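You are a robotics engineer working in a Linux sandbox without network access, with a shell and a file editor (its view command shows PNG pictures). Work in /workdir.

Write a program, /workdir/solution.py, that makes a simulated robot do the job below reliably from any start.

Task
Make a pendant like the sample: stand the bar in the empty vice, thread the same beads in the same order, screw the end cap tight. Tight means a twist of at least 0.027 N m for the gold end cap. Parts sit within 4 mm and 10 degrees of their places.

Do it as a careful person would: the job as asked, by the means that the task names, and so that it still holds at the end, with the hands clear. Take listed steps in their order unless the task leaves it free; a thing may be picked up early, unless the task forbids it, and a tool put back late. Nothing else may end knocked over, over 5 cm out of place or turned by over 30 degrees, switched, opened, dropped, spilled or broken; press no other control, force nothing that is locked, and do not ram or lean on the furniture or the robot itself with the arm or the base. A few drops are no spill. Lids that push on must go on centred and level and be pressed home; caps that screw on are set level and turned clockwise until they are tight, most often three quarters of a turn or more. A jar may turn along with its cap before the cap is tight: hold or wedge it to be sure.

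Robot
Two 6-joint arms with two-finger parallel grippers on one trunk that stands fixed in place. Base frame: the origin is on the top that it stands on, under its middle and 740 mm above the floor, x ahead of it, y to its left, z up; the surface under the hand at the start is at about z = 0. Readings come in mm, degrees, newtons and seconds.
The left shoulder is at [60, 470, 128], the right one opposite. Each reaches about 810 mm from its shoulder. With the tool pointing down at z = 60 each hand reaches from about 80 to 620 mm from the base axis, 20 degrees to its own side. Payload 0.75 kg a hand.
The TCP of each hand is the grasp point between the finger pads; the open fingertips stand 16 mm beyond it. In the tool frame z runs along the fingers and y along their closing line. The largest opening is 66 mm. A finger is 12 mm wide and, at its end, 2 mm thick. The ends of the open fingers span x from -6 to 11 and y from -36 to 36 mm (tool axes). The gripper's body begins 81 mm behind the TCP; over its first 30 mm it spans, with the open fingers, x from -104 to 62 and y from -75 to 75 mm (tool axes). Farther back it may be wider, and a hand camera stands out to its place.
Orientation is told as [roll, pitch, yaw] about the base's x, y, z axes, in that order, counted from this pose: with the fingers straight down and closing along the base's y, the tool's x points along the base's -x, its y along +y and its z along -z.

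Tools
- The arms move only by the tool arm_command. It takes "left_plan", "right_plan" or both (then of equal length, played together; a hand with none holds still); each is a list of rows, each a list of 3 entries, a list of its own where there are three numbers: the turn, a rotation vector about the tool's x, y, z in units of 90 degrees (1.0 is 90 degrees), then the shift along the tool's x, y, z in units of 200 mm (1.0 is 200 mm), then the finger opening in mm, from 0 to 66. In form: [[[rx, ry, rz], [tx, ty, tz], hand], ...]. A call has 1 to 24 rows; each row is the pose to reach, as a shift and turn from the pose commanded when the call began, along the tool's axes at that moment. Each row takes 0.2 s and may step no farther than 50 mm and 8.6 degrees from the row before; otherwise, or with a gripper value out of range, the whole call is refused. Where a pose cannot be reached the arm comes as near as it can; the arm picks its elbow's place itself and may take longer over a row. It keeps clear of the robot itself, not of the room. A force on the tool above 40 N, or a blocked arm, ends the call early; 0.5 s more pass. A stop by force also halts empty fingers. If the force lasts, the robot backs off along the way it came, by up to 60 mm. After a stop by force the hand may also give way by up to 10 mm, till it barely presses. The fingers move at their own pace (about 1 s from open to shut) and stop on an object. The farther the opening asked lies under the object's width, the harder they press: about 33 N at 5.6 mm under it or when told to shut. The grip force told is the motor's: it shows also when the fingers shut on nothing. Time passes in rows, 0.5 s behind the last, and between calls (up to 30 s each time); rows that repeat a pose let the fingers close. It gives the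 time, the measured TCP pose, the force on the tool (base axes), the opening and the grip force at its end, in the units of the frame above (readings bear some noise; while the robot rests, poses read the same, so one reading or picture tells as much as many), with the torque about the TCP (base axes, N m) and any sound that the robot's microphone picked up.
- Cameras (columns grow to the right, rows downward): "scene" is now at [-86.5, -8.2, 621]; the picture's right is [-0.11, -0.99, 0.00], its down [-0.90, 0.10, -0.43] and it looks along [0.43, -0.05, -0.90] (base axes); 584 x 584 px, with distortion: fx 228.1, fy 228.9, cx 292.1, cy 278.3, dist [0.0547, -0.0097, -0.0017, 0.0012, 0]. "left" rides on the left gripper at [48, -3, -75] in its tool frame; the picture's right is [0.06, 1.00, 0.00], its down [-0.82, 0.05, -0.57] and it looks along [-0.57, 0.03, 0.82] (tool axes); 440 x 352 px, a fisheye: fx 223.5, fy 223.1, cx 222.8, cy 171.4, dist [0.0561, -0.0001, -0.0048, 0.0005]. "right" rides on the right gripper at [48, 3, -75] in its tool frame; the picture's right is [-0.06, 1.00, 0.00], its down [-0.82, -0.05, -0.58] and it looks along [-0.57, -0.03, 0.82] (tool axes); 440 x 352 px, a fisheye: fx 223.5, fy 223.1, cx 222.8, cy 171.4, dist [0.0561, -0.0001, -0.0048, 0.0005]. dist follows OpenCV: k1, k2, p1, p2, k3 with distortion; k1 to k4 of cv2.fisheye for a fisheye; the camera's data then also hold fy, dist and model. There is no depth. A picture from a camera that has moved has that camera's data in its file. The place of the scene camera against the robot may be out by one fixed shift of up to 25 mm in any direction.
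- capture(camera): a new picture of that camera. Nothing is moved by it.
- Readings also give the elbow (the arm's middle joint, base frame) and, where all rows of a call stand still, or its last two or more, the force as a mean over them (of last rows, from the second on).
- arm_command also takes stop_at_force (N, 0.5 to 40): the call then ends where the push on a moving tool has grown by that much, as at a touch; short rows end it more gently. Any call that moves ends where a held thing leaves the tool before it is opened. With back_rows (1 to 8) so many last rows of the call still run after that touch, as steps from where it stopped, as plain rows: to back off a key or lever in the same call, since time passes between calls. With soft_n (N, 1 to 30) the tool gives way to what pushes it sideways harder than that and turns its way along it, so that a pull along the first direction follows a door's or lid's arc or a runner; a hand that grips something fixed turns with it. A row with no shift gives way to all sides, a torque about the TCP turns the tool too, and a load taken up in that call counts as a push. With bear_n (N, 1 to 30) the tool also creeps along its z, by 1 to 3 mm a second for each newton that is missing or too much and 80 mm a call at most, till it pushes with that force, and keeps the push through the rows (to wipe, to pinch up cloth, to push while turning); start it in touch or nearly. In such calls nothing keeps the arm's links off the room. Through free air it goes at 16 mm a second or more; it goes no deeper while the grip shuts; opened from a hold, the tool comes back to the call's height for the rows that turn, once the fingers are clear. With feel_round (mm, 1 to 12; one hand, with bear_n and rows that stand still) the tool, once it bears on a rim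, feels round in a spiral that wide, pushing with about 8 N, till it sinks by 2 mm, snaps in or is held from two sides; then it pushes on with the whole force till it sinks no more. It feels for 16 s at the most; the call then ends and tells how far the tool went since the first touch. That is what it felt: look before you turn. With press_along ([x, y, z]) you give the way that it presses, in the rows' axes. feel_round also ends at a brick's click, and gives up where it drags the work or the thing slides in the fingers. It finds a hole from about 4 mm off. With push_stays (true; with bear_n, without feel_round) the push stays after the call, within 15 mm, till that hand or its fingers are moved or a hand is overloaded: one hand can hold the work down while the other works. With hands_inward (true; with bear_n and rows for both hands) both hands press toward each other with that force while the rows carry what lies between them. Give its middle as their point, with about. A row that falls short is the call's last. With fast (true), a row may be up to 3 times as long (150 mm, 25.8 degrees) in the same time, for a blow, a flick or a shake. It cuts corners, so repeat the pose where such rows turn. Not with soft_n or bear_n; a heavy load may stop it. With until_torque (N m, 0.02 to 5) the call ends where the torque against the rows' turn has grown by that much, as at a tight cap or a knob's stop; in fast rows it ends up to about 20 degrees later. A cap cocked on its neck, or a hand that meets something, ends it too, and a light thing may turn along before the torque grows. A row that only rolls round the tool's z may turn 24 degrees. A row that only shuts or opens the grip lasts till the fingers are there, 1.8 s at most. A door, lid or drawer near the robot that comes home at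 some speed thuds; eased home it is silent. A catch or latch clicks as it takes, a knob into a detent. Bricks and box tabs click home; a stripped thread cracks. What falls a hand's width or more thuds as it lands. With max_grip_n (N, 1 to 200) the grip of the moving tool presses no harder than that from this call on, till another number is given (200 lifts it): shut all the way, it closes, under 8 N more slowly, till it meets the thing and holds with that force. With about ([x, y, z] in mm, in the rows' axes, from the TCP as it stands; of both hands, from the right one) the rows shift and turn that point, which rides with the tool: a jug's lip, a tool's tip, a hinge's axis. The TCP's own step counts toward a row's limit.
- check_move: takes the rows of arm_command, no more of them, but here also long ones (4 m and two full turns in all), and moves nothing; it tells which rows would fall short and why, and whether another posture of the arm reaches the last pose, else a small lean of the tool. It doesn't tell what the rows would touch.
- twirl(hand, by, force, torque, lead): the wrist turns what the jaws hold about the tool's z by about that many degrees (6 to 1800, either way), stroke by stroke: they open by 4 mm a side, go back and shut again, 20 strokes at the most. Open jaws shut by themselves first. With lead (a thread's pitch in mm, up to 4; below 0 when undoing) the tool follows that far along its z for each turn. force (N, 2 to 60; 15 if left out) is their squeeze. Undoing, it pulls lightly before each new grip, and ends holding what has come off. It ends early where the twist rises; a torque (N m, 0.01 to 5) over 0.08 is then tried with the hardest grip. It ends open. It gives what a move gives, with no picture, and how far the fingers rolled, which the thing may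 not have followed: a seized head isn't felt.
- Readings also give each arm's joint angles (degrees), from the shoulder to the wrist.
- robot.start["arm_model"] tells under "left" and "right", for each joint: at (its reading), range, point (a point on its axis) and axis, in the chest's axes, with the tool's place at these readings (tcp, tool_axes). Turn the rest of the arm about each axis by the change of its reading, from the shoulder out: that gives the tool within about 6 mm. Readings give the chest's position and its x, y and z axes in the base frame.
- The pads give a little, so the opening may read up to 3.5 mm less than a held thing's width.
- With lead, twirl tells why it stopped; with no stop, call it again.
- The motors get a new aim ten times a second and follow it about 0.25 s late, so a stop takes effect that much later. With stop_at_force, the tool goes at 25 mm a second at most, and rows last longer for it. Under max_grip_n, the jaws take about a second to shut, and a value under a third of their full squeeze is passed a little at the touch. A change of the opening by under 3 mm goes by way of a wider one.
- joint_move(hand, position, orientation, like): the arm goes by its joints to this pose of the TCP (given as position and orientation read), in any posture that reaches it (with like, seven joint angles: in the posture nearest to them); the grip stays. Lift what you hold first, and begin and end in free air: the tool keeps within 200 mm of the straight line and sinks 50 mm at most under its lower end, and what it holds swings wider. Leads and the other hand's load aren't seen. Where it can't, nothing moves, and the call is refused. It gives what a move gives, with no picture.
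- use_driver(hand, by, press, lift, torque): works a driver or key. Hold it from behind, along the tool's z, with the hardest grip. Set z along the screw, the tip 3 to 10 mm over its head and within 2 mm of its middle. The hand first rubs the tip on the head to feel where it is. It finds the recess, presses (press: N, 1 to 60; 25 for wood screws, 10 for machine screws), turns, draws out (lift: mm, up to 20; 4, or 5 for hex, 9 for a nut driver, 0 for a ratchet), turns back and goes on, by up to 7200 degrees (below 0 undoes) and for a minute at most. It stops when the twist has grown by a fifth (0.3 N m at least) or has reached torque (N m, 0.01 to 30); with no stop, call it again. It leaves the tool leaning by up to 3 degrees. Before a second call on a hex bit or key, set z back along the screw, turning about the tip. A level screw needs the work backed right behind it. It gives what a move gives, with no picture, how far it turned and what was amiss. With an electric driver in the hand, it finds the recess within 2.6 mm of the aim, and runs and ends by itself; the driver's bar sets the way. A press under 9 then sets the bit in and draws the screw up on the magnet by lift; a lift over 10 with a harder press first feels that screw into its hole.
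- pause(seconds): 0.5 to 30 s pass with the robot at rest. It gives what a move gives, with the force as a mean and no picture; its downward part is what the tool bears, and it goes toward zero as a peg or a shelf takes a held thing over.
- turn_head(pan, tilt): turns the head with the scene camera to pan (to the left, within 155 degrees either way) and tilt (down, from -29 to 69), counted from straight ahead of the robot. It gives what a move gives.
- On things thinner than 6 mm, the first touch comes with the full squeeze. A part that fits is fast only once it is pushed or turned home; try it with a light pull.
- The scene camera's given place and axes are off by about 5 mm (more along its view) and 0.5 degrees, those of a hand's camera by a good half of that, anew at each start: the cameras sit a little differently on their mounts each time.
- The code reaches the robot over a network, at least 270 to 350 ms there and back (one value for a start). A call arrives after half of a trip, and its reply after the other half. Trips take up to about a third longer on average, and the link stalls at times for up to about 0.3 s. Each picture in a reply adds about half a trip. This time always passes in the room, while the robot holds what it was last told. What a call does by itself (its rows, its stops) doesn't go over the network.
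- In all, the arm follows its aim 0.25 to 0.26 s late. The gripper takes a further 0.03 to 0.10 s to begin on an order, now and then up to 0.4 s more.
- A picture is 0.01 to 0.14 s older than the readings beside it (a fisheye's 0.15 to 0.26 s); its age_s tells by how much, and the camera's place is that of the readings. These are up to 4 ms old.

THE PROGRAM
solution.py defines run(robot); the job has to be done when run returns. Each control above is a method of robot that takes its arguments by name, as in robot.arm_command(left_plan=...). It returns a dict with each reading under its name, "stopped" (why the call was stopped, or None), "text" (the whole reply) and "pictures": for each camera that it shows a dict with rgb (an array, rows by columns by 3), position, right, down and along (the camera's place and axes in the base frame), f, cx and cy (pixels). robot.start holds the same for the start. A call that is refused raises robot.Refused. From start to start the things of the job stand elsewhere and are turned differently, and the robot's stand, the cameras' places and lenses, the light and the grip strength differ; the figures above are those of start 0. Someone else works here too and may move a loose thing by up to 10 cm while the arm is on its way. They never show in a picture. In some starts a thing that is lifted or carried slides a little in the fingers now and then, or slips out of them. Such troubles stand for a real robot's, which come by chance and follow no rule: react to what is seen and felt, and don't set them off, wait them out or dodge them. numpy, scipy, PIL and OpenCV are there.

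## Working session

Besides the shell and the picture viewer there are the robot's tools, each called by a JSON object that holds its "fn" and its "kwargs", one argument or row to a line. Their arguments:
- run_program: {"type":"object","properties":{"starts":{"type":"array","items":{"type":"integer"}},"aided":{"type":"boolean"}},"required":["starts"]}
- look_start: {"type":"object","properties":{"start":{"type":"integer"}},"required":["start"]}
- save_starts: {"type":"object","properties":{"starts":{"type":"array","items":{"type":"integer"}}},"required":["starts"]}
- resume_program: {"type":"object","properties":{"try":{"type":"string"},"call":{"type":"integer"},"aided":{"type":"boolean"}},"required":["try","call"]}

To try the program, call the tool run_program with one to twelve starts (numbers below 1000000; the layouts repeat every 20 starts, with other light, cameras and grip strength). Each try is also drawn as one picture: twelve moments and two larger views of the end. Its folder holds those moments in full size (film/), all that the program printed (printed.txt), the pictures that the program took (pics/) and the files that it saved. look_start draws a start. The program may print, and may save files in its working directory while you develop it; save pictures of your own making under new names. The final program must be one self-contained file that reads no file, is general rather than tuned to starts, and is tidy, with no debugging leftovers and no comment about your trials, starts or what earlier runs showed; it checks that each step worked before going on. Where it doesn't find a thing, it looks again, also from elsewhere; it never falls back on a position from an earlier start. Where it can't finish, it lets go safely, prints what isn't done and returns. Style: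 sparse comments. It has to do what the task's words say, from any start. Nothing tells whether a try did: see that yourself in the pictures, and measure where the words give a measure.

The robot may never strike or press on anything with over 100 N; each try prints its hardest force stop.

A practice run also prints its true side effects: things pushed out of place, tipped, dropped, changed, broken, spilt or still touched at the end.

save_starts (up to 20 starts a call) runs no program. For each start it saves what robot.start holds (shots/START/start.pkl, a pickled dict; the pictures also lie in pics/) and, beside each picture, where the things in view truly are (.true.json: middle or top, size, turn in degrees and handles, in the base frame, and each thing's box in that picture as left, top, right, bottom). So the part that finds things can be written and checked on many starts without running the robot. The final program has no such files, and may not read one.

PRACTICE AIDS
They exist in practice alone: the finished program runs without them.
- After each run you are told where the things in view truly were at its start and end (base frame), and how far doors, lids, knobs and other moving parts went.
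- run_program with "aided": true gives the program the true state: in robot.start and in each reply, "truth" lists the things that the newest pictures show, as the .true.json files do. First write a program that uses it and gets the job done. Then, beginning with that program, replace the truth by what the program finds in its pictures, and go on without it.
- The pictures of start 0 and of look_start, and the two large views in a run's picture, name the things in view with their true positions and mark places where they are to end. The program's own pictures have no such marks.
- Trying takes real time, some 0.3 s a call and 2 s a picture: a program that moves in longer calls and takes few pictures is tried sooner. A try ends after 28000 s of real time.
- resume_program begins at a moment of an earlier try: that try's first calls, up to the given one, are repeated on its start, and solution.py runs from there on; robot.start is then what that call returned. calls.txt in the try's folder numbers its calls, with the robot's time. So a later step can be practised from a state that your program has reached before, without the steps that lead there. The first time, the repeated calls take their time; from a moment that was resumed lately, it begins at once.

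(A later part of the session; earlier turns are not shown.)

View /workdir/tmp/all.png

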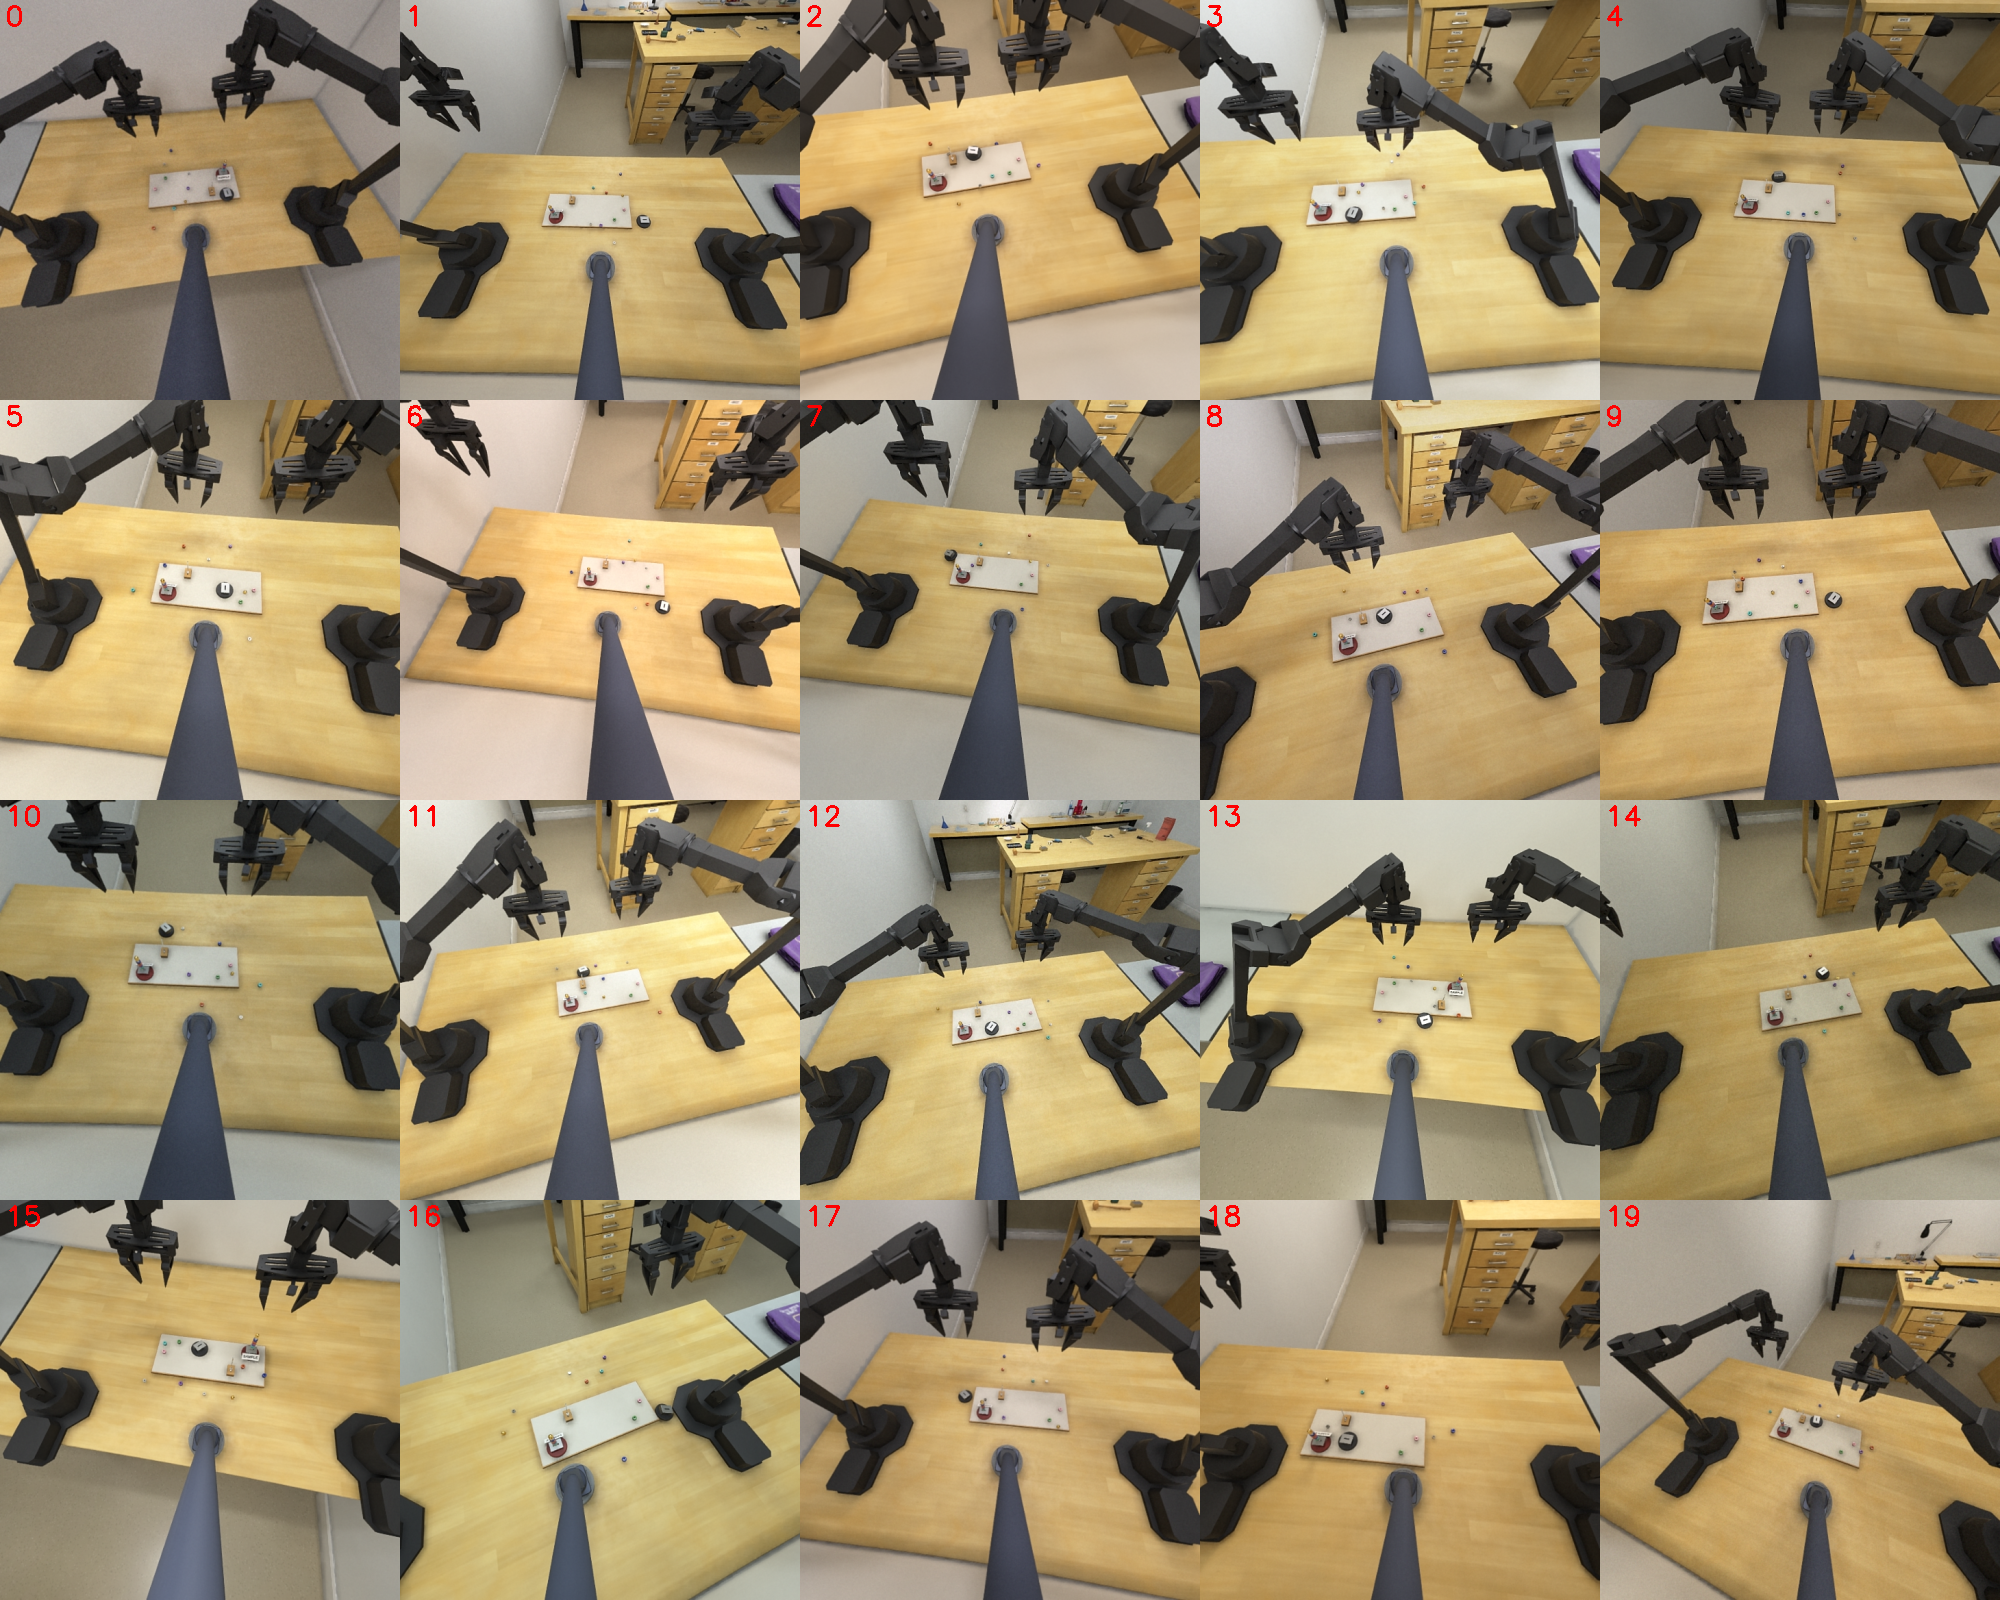

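```bash
cd /workdir; mkdir -p dev; cat > dev/base0.py <<'EOF'
import numpy as np, cv2, pickle, time
from scipy.spatial.transform import Rotation as Rot
R0 = np.diag([-1., 1., -1.])
def rpy2R(o): return Rot.from_euler('xyz', o, degrees=True).as_matrix() @ R0
def R2rpy(R): return Rot.from_matrix(R @ R0).as_euler('xyz', degrees=True)
class Arm:
    def __init__(s, robot, side):
        s.r, s.side = robot, side
        s.take(robot.start)
        s.cp, s.cR = s.p.copy(), s.R.copy()
        s.grip = 66
    def take(s, rep):
        s.rep = rep
        s.p = np.array(rep[s.side+'_position'], float); s.R = rpy2R(rep[s.side+'_orientation'])
        s.F = np.array(rep[s.side+'_wrist_force']); s.w = rep[s.side+'_width']
    def go(s, p, R=None, grip=None, step=30, ang=8, hold=0, **kw):
        R = s.cR if R is None else R
        grip = s.grip if grip is None else grip
        p = np.array(p, float)
        while True:
            d = s.cR.T @ (p - s.cp); rv = Rot.from_matrix(s.cR.T @ R).as_rotvec(degrees=True)
            n = max(1, int(np.ceil(np.linalg.norm(d)/step)), int(np.ceil(np.linalg.norm(rv)/ang)))
            m = min(n, 24-hold)
            rows = [[list(rv*(i+1)/n/90), list(d*(i+1)/n/200), float(grip)] for i in range(m)]
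            rows += [rows[-1]]*hold
            rep = s.r.arm_command(**{s.side+'_plan': rows}, **kw)
            s.cp = s.cp + s.cR @ d*m/n; s.cR = s.cR @ Rot.from_rotvec(rv*m/n, degrees=True).as_matrix()
            s.take(rep); s.grip = grip
            if m == n or rep['stopped']: break
        print(s.side, 'cmd', s.cp.round(1), R2rpy(s.cR).round(1), 'read', s.p, rep[s.side+'_orientation'], 'F', s.F, 'w', s.w, rep['stopped'], 't', rep['t'], list(rep['pictures']))
        return rep
def find(rep, name):
    return [t for t in rep['truth'] if name in t['name']]
EOF
cat dev/base0.py > solution.py; cat >> solution.py <<'EOF'
def run(robot):
    print(robot.start['truth'])
    print([a for a in dir(robot) if not a.startswith('__')])
    A = Arm(robot, 'right')
    rep = A.go([215, -145, 140], rpy2R([0,0,0]))
    print(rep['text']); print(rep.keys())
    rep = robot.capture(camera='right'); print(rep['text'], rep.keys())
    A.go([162, -145, 140]); A.go([162,-145,70]); robot.capture(camera='right')
    A.go([162, -145, 55]); robot.capture(camera='right')
    A.go([162, -145, 140]); A.go([181,-83,130]); robot.capture(camera='right')
    A.go([150,28,130]); A.go([150,28,45]); robot.capture(camera='right')
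    A.go([208,12,45]); robot.capture(camera='right')
    A.go([281,2,45]); robot.capture(camera='right')
    # look at sample from +y side
    A.go([260,-40,150])
    A.go([260,-60,130], rpy2R([0,0,-90])); robot.capture(camera='right')
    A.go([260,-90,80], rpy2R([0,-20,-90])); robot.capture(camera='right')
    A.go([260,0,130], rpy2R([0,0,-90]))
    A.go([181,-30,70], rpy2R([0,-20,-90])); robot.capture(camera='right')
    robot.capture(camera='scene')
EOF
```

```text
(no output)
```

{"fn": "run_program", "kwargs": {
  "starts": [0],
  "aided": true
}}

```text
start 0: the program ran to its end; ended at 30 s after 26 calls; force stops 0; side effects: none; picture: runs/003_start0/film.png
truly, at the start (base frame, mm): bead vice middle [162.0, -145.0, 24.0], turned -174.0 degrees; pendant bar middle [181.0, -83.0, 57.0], turned 0.0 degrees; silver spacer bead middle [353.0, 113.0, 4.0], turned -138.0 degrees; teal drum bead middle [129.0, 76.0, 6.0], turned 56.0 degrees; purple drum bead middle [208.0, 12.0, 18.0], turned 43.0 degrees; orange drum bead middle [59.0, 158.0, 6.0], turned -55.0 degrees; blue drum bead middle [426.0, 78.0, 6.0], turned 4.0 degrees; silver spacer bead middle [281.0, 2.0, 16.0], turned 152.0 degrees; gold end cap middle [150.0, 28.0, 18.0], turned 80.0 degrees; green drum bead middle [269.0, 106.0, 18.0], turned -90.0 degrees; pink drum bead middle [221.0, 150.0, 18.0], turned -90.0 degrees; sample pendant middle [260.0, -145.0, 64.0], turned -90.0 degrees; beading board middle [221.0, -10.0, 13.0], turned -90.0 degrees
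truly, at the end (base frame, mm): bead vice middle [162.0, -145.0, 24.0], turned -174.0 degrees; pendant bar middle [181.0, -83.0, 57.0], turned 0.0 degrees; silver spacer bead middle [353.0, 113.0, 4.0], turned -138.0 degrees; teal drum bead middle [129.0, 76.0, 6.0], turned 56.0 degrees; purple drum bead middle [208.0, 12.0, 18.0], turned 43.0 degrees; orange drum bead middle [59.0, 158.0, 6.0], turned -55.0 degrees; blue drum bead middle [426.0, 78.0, 6.0], turned 4.0 degrees; silver spacer bead middle [281.0, 2.0, 16.0], turned 152.0 degrees; gold end cap middle [150.0, 28.0, 18.0], turned 80.0 degrees; beading board middle [221.0, -10.0, 13.0], turned -90.0 degrees; sample pendant middle [260.0, -145.0, 64.0], turned -90.0 degrees; green drum bead middle [269.0, 106.0, 18.0], turned -90.0 degrees; pink drum bead middle [221.0, 150.0, 18.0], turned -90.0 degrees
oints allow a turn about the tool's z of: [110.0, -240.0]
chest position: [0.2, 0.0, 127.9]
chest axes: [[1.0, 0.0, 0.0], [0.0, 1.0, 0.0], [0.0, 0.0, 1.0]]
head pan, tilt: [-6.3, 64.3]
dict_keys(['stopped', 'text', 't', 'left_position', 'left_orientation', 'left_wrist_force', 'left_wrist_torque', 'left_width', 'left_grasp_force', 'left_joint angles', 'left_elbow', 'right_position', 'right_orientation', 'right_wrist_force', 'right_wrist_torque', 'right_width', 'right_grasp_force', 'right_joint angles', 'right_elbow', "right joints allow a turn about the tool's z of", 'chest position', 'chest axes', 'head pan, tilt', 'truth', 'pictures'])
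taken dict_keys(['stopped', 'text', 'taken', 'truth', 'pictures'])
right cmd [ 162. -145.  140.] [ 0.  0. -0.] read [ 164.4 -143.7  138.6] [-0.2, 0.0, -0.1] F [3.  6.6 0.3] w 66.1 None t 3.7 []
right cmd [ 162. -145.   70.] [ 0.  0. -0.] read [ 164.7 -143.3   74.5] [0.6, -0.4, -0.3] F [ 1.4 -0.2  2.8] w 66.1 None t 5.2 []
right cmd [ 162. -145.   55.] [ 0.  0. -0.] read [ 165.1 -142.2   59.1] [0.7, -0.4, -0.3] F [0.2 1.6 3.2] w 66.1 None t 6.8 []
right cmd [ 162. -145.  140.] [ 0.  0. -0.] read [ 162.8 -147.4  133.3] [-0.9, 0.1, -0.3] F [ 1.  -0.8 -5.1] w 66.1 None t 8.8 []
right cmd [181. -83. 130.] [ 0.  0. -0.] read [181.6 -86.7 129.7] [-0.1, -0.2, -0.3] F [-2.3 -8.2 -2.6] w 66.1 None t 10.3 []
right cmd [150.  28. 130.] [ 0.  0. -0.] read [152.2  24.4 128.2] [-0.6, -0.4, 0.0] F [ -1.8 -11.7  -2.8] w 66.1 None t 12.4 []
right cmd [150.  28.  45.] [ 0.  0. -0.] read [153.   29.4  48.9] [0.1, -0.5, 0.0] F [0.3 1.8 2.3] w 66.1 None t 13.9 []
right cmd [208.  12.  45.] [ 0.  0. -0.] read [209.1  12.8  44.1] [-0.4, -0.4, -0.2] F [2.3 5.5 2.1] w 66.1 None t 15.8 []
right cmd [281.   2.  45.] [ 0.  0. -0.] read [282.2  -0.9  45.7] [-0.5, -0.3, -0.3] F [ -6.4 -12.1  -0.3] w 66.1 None t 17.8 []
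right cmd [260. -40. 150.] [ 0.  0. -0.] read [264.2 -39.  143. ] [-0.9, -0.1, -0.3] F [ 5.6 10.7  1.2] w 66.1 None t 19.9 []
right cmd [260. -60. 130.] [  0.   0. -90.] read [259.5 -57.5 124. ] [0.0, -0.6, -89.2] F [ 4.5 10.3  0.8] w 66.1 None t 23.1 []
right cmd [260. -90.  80.] [ -0. -20. -90.] read [262.1 -92.4  81.9] [0.2, -19.7, -90.5] F [-3.5 -9.6 -0.7] w 66.1 None t 25.2 []
right cmd [260.  -0. 130.] [  0.   0. -90.] read [262.3  -4.5 130.9] [0.5, -0.7, -90.2] F [ -5.  -10.9  -1.2] w 66.1 None t 27.5 []
right cmd [181. -30.  70.] [  0. -20. -90.] read [184.2 -27.7  74.6] [0.5, -19.1, -90.1] F [ 0.3 -0.6  2.6] w 66.1 None t 29.1 []
```

```bash
cd /workdir; ls -R runs/003_start0 | head -80; head -c 6000 runs/003_start0/printed.txt | tail -c 3200; cat runs/003_start0/calls.txt | cut -c1-200 | head; cat > dev/mont.py <<'EOF'
import sys,cv2,numpy as np,glob,os
def mont(files,out,cols=3,scale=1.5,crop=None):
    ims=[]
    for f in files:
        im=cv2.imread(f) if isinstance(f,str) else f
        if crop: im=im[crop[1]:crop[3],crop[0]:crop[2]]
        im=cv2.resize(im,None,fx=scale,fy=scale,interpolation=cv2.INTER_CUBIC)
        if isinstance(f,str): cv2.putText(im,os.path.basename(f)[:-4],(5,18),0,0.55,(0,0,255),2)
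        ims.append(im)
    h=max(i.shape[0] for i in ims); w=max(i.shape[1] for i in ims)
    ims=[cv2.copyMakeBorder(i,0,h-i.shape[0],0,w-i.shape[1],0) for i in ims]
    while len(ims)%cols: ims.append(np.zeros_like(ims[0]))
    cv2.imwrite(out,np.vstack([np.hstack(ims[i:i+cols]) for i in range(0,len(ims),cols)]))
if __name__=='__main__':
    import argparse
    ap=argparse.ArgumentParser(); ap.add_argument('files',nargs='+'); ap.add_argument('-c',type=int,default=3); ap.add_argument('-s',type=float,default=1.5); ap.add_argument('-r',type=int,nargs=4); ap.add_argument('-o',default='tmp/m.png')
    a=ap.parse_args(); mont(a.files,a.o,a.c,a.s,a.r)
EOF
python3 dev/mont.py runs/003_start0/pics/*right.png -c 4 -s 1.1
```

```text
runs/003_start0:
calls.txt
film
film.png
pics
printed.txt
solution.py

runs/003_start0/film:
00_0s.png
01_5s.png
02_5s.png
03_10s.png
04_16s.png
05_16s.png
06_23s.png
07_23s.png
08_29s.png
09_30s.png
10_30s.png
11_30s.png

runs/003_start0/pics:
000_left.json
000_left.png
000_right.json
000_right.png
000_scene.json
000_scene.png
002_right.json
002_right.png
006_right.json
006_right.png
008_right.json
008_right.png
012_right.json
012_right.png
015_right.json
015_right.png
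018_right.json
018_right.png
020_right.json
020_right.png
024_right.json
024_right.png
026_right.json
026_right.png
030_right.json
030_right.png
031_scene.json
031_scene.png
d [ 215. -145.  140.] [ 0.  0. -0.] read [ 216.9 -143.9  139.4] [-0.2, 0.2, -0.1] F [4.1 6.9 0.7] w 66.1 None t 2.0 []
t: 2.0
left_position: [326.3, 134.6, 225.3]
left_orientation: [1.0, 0.8, -0.3]
left_wrist_force: [2.7, -4.1, 1.6]
left_wrist_torque: [0.08, 0.05, -0.03]
left_width: 66.1
left_grasp_force: 0.1
left_joint angles: [51.5, 14.7, 0.0, 71.1, 0.1, 95.5, 51.2]
left_elbow: [143.0, 364.9, 403.2]
right_position: [216.9, -143.9, 139.4]
right_orientation: [-0.2, 0.2, -0.1]
right_wrist_force: [4.1, 6.9, 0.7]
right_wrist_torque: [-0.04, 0.11, 0.06]
right_width: 66.1
right_grasp_force: 0.1
right_joint angles: [64.3, 3.0, 0.0, 103.5, 0.1, 73.8, 64.3]
right_elbow: [92.9, -402.0, 423.9]
right joints allow a turn about the tool's z of: [110.0, -240.0]
chest position: [0.2, 0.0, 127.9]
chest axes: [[1.0, 0.0, 0.0], [0.0, 1.0, 0.0], [0.0, 0.0, 1.0]]
head pan, tilt: [-6.3, 64.3]
dict_keys(['stopped', 'text', 't', 'left_position', 'left_orientation', 'left_wrist_force', 'left_wrist_torque', 'left_width', 'left_grasp_force', 'left_joint angles', 'left_elbow', 'right_position', 'right_orientation', 'right_wrist_force', 'right_wrist_torque', 'right_width', 'right_grasp_force', 'right_joint angles', 'right_elbow', "right joints allow a turn about the tool's z of", 'chest position', 'chest axes', 'head pan, tilt', 'truth', 'pictures'])
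taken dict_keys(['stopped', 'text', 'taken', 'truth', 'pictures'])
right cmd [ 162. -145.  140.] [ 0.  0. -0.] read [ 164.4 -143.7  138.6] [-0.2, 0.0, -0.1] F [3.  6.6 0.3] w 66.1 None t 3.7 []
right cmd [ 162. -145.   70.] [ 0.  0. -0.] read [ 164.7 -143.3   74.5] [0.6, -0.4, -0.3] F [ 1.4 -0.2  2.8] w 66.1 None t 5.2 []
right cmd [ 162. -145.   55.] [ 0.  0. -0.] read [ 165.1 -142.2   59.1] [0.7, -0.4, -0.3] F [0.2 1.6 3.2] w 66.1 None t 6.8 []
right cmd [ 162. -145.  140.] [ 0.  0. -0.] read [ 162.8 -147.4  133.3] [-0.9, 0.1, -0.3] F [ 1.  -0.8 -5.1] w 66.1 None t 8.8 []
right cmd [181. -83. 130.] [ 0.  0. -0.] read [181.6 -86.7 129.7] [-0.1, -0.2, -0.3] F [-2.3 -8.2 -2.6] w 66.1 None t 10.3 []
right cmd [150.  28. 130.] [ 0.  0. -0.] read [152.2  24.4 128.2] [-0.6, -0.4, 0.0] F [ -1.8 -11.7  -2.8] w 66.1 None t 12.4 []
right cmd [150.  28.  45.] [ 0.  0. -0.] read [153.   29.4  48.9] [0.1, -0.5, 0.0] F [0.3 1.8 2.3] w 66.1 None t 13.9 []
right cmd [208.  12.  45.] [ 0.  0. -0.] read [209.1  12.8  44.1] [-0.4, -0.4, -0.2] F [2.3 5.5 2.1] w 66.1 None t 15.8 []
right cmd [281.   2.  45.] [ 0.  0. -0.] read [282.2  -0.9  45.7] [-0.5, -0.3, -0.3] F [ -6.4 -12.1  -0.3] w 66.1 None t 17.8 []
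right cmd [260. -40. 150.] [ 0.  0. -0.] read [264.2 -39.  143. ] [-0.9, -0.1, -0.3] F [ 5.6 10.7  1.2] w 66.1 None t 19.9 []
right cmd [260. -60. 130.] [  0.   0. -90.] read [259.5 -57.5 124. ] [0.0, -0.6, -89.2] F [ 4.5 10.3  0.8] w 66.1 None t 23.1 []
right cmd [260. -90.  80.] [ -0. -20. -90.] read [262.1 -92.4  81.9] [0.2, -19.7, -90.5] F [-3.5 -9.6 -0.7] w 66.1 None t 25.2 []
right cmd [260.  -0. 130.] [  0.   0. -90.] read [262.3  -4.5 130.9] [0.5, -0.7, -90.2] F [ -5.  -10.9  -1.2] w 66.1 None t 27.5 []
right cmd [181. -30.  70.] [  0. -20. -90.] read [184.2 -27.7  74.6] [0.5, -19.1, -90.1] F [ 0.3 -0.6  2.6] w 66.1 None t 29.1 []
1 2.0 s arm_command
2 2.3 s capture
3 3.7 s arm_command
4 5.2 s arm_command
5 5.6 s capture
6 6.8 s arm_command
7 7.2 s capture
8 8.8 s arm_command
9 10.3 s arm_command
10 10.6 s capture
```

View /workdir/tmp/m.png

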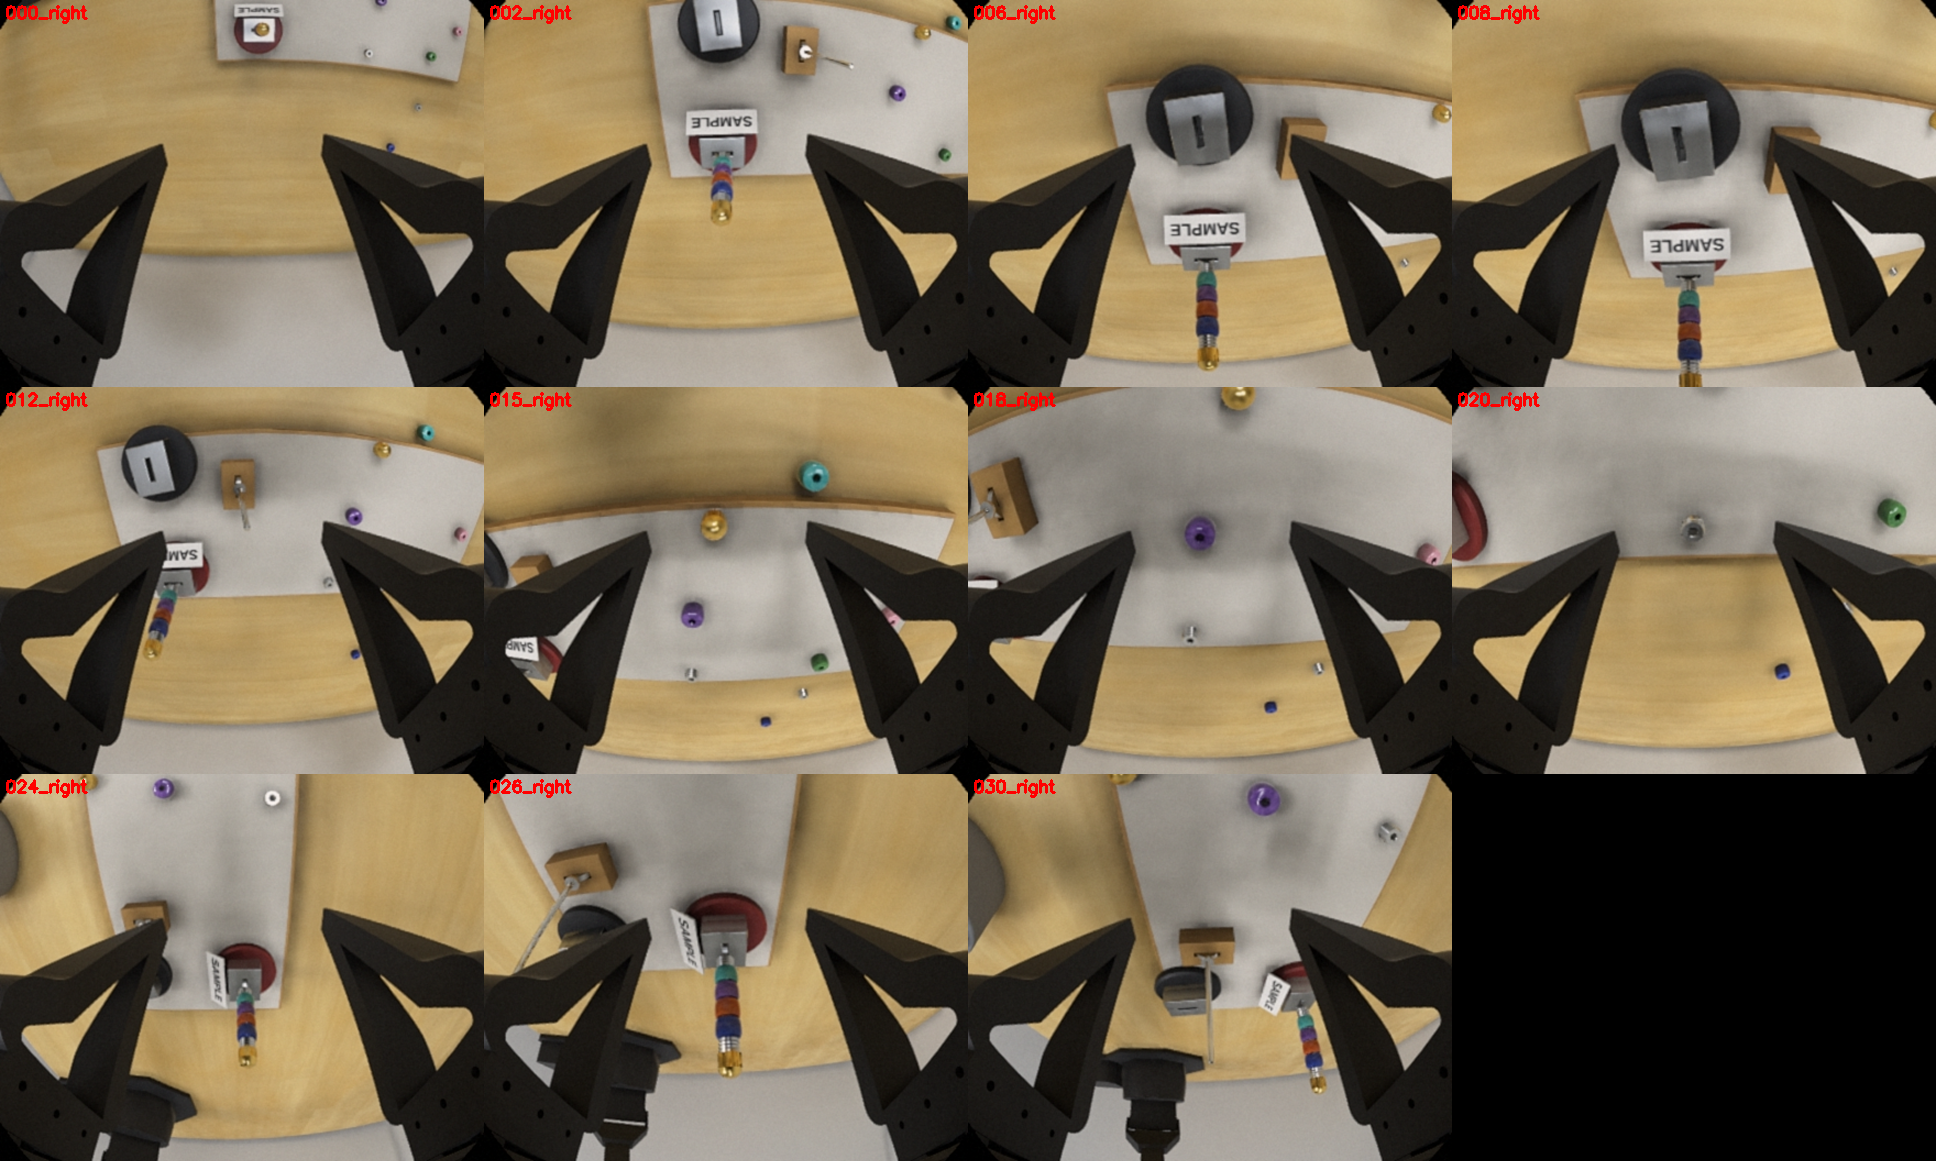

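```bash
cd /workdir; python3 -c "
import sys; sys.path.insert(0,'dev')
from mont import mont
import cv2
P='runs/003_start0/pics/'
def c(n,x,y,w,h): return cv2.imread(P+n+'_right.png')[y:y+h,x:x+w]
mont([c('008',150,50,120,170),c('026',160,110,120,170),c('026',20,50,120,170),c('030',150,110,120,170),c('012',170,40,120,170),c('015',170,60,140,170),c('018',150,90,120,170),c('020',160,70,120,170)],'tmp/m.png',4,3.8)
"
```

```text
(no output)
```

View /workdir/tmp/m.png

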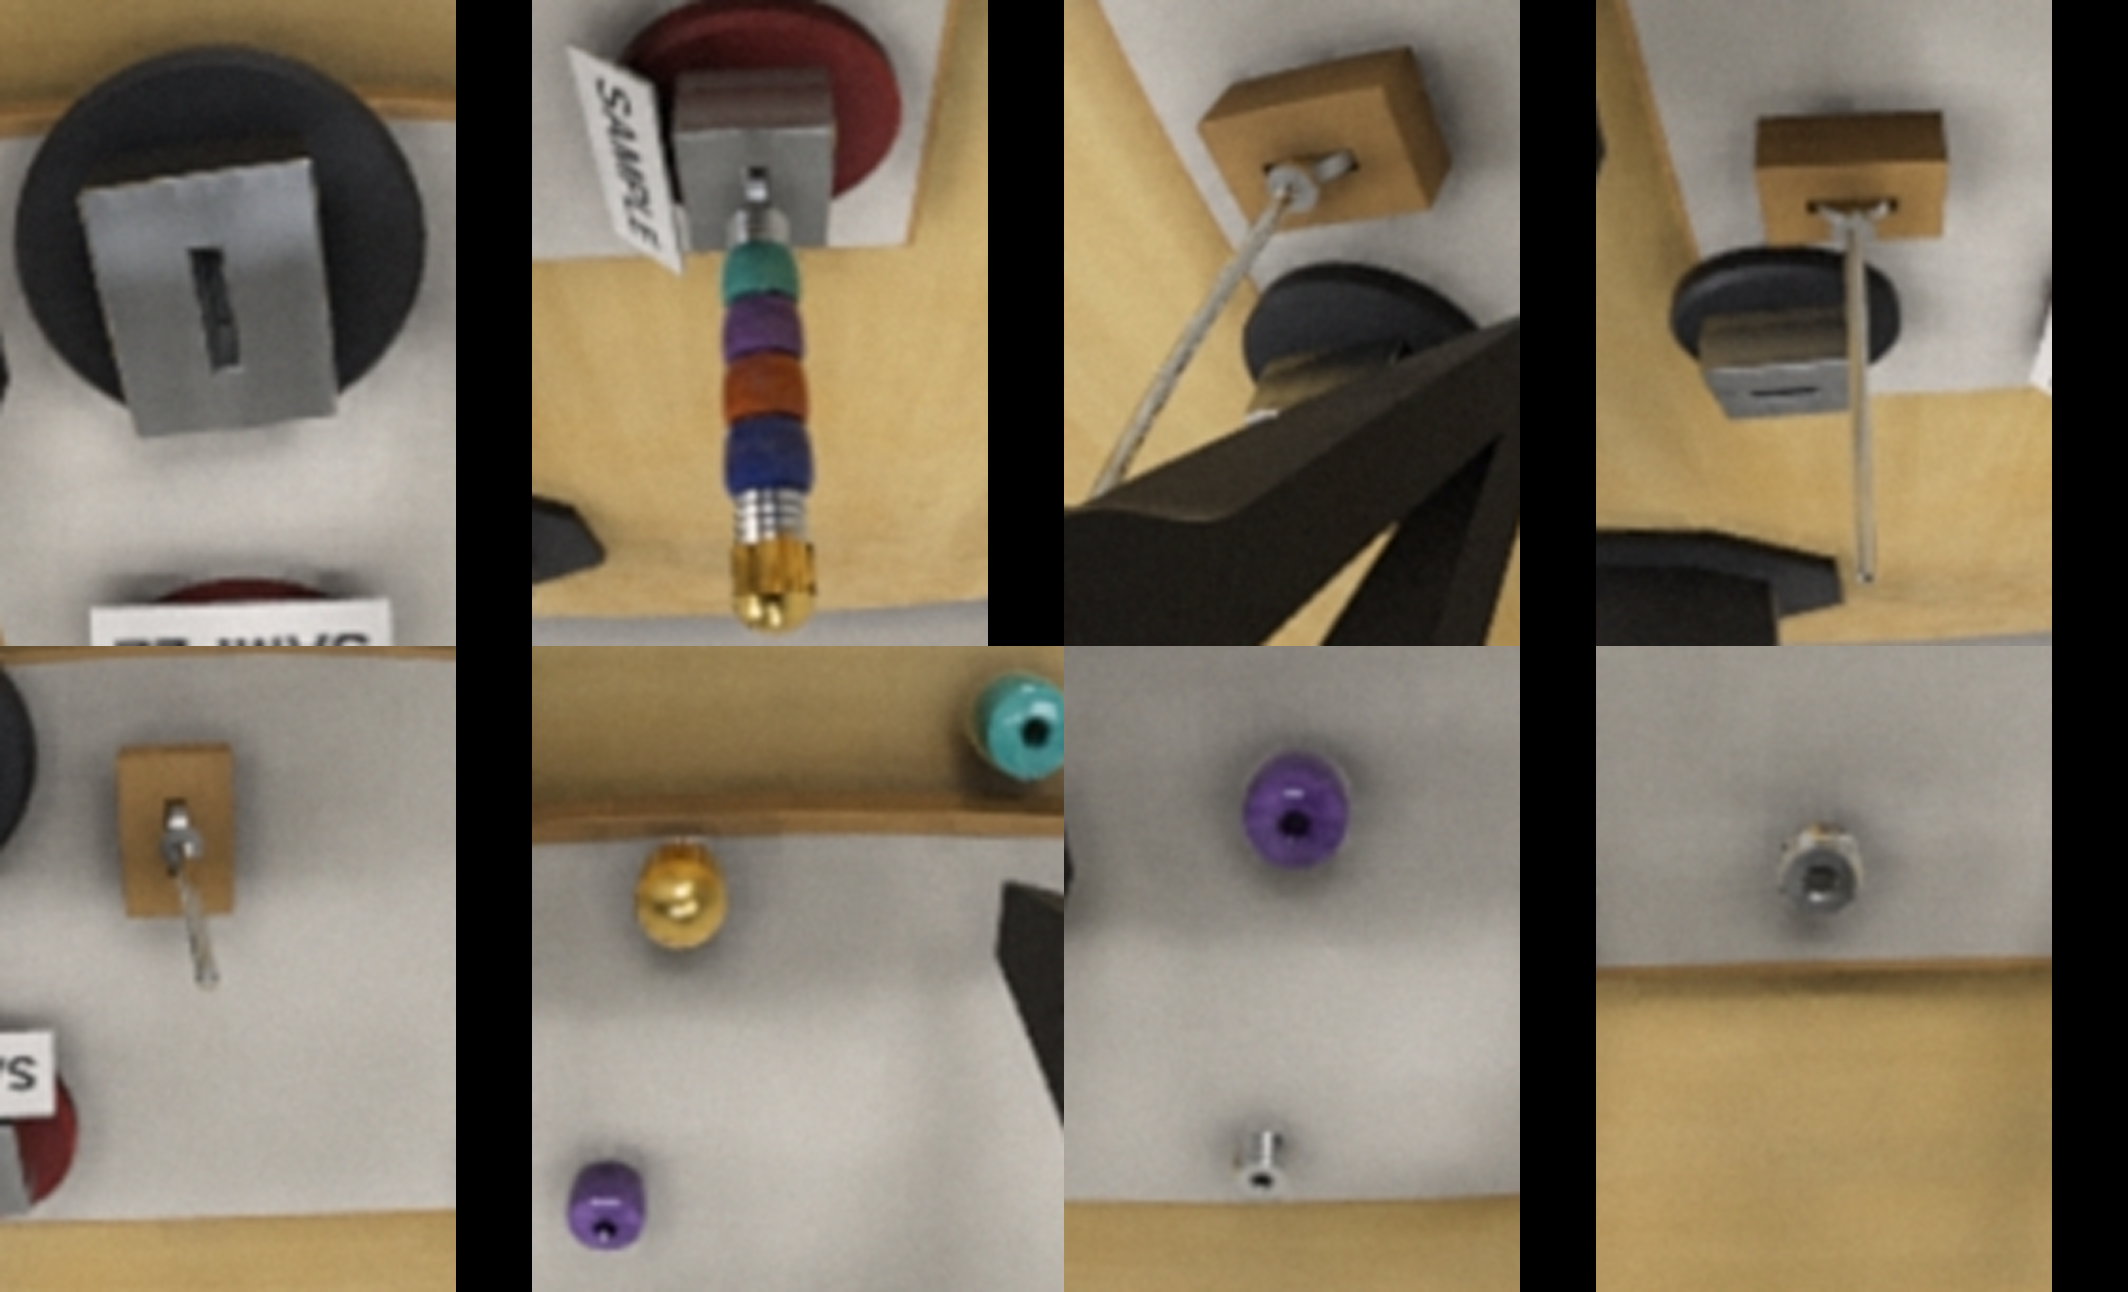

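View /workdir/runs/003_start0/film.png

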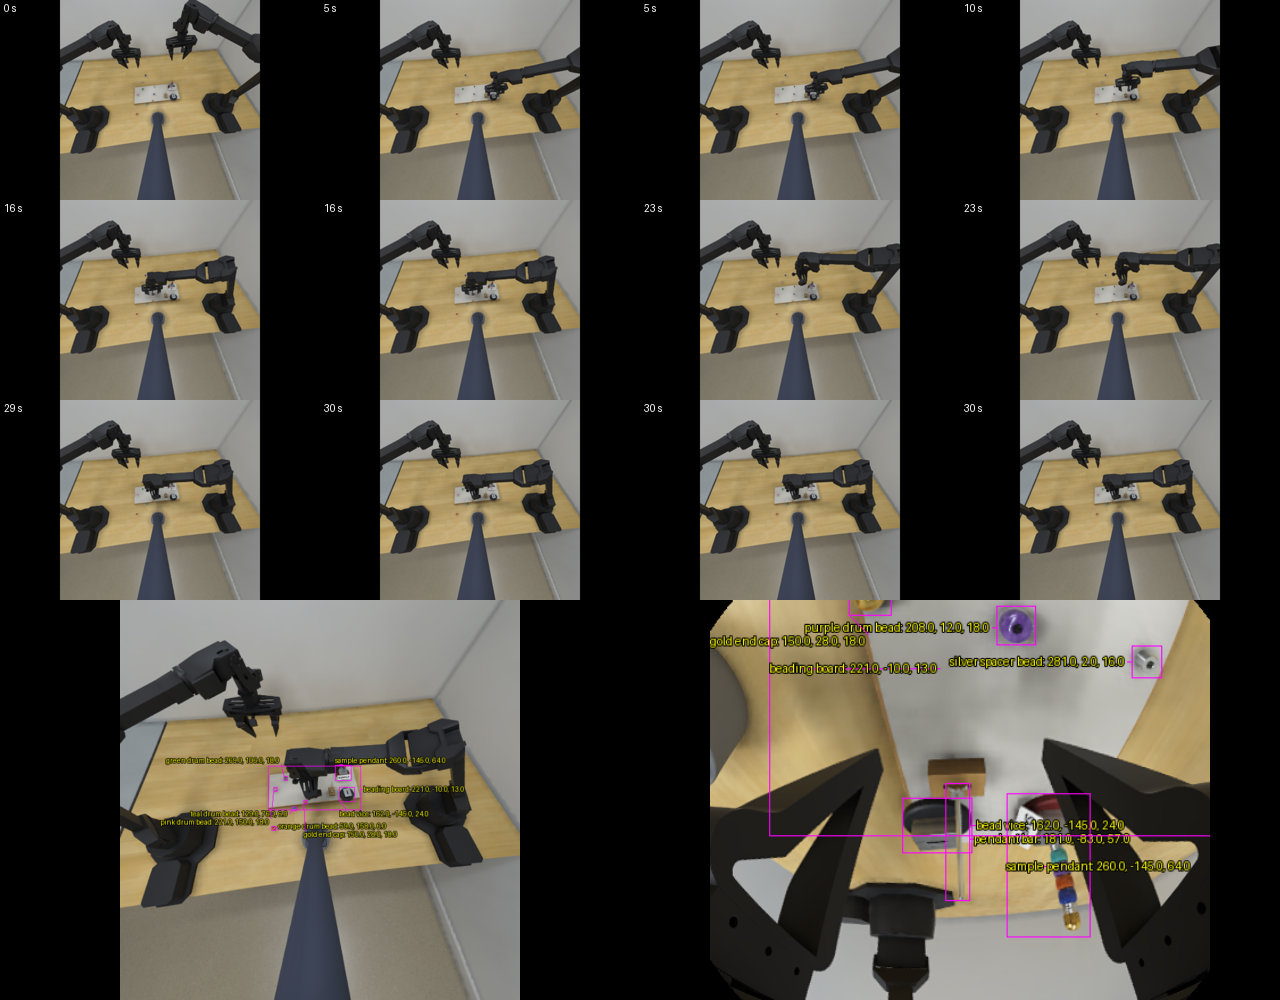

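```bash
cd /workdir; cat dev/base0.py > solution.py; cat >> solution.py <<'EOF'
def run(robot):
    log=[]
    A = Arm(robot, 'right')
    print(robot.check_move(right_plan=[[[0,0,0],[0,0,0],66]]))
    print(robot.check_move(right_plan=[[[0,0,0],[-4,0,0],66]]))
    def go(p,R=None,tag='',**kw):
        rep=A.go(p,R,**kw); log.append((tag,A.cp.copy(),A.cR.copy(),{k:v for k,v in rep.items() if k not in('pictures','truth')}))
    go(A.cp,tag='zero')
    p0=np.array([230., -40, 170])
    go(p0, rpy2R([0,0,0]))
    for ax in range(3):
        e=np.eye(3)[ax]
        for d in list(np.arange(1,13))+list(np.arange(11,-13,-1))+list(np.arange(-11,1)):
            go(p0+e*d,tag='ax%d'%ax)
    for k in range(3):
        rep=robot.pause(seconds=3); print(rep['right_position'],rep['right_wrist_force'])
    rng=np.random.default_rng(0)
    for k in range(80):
        go([rng.uniform(120,420),rng.uniform(-300,60),rng.uniform(150,250)],rpy2R([rng.uniform(-15,15),rng.uniform(-15,15),rng.uniform(-10,90)]),tag='rnd')
    pickle.dump((log,robot.start['arm_model']),open('log.pkl','wb'))
EOF
```

```text
(no output)
```

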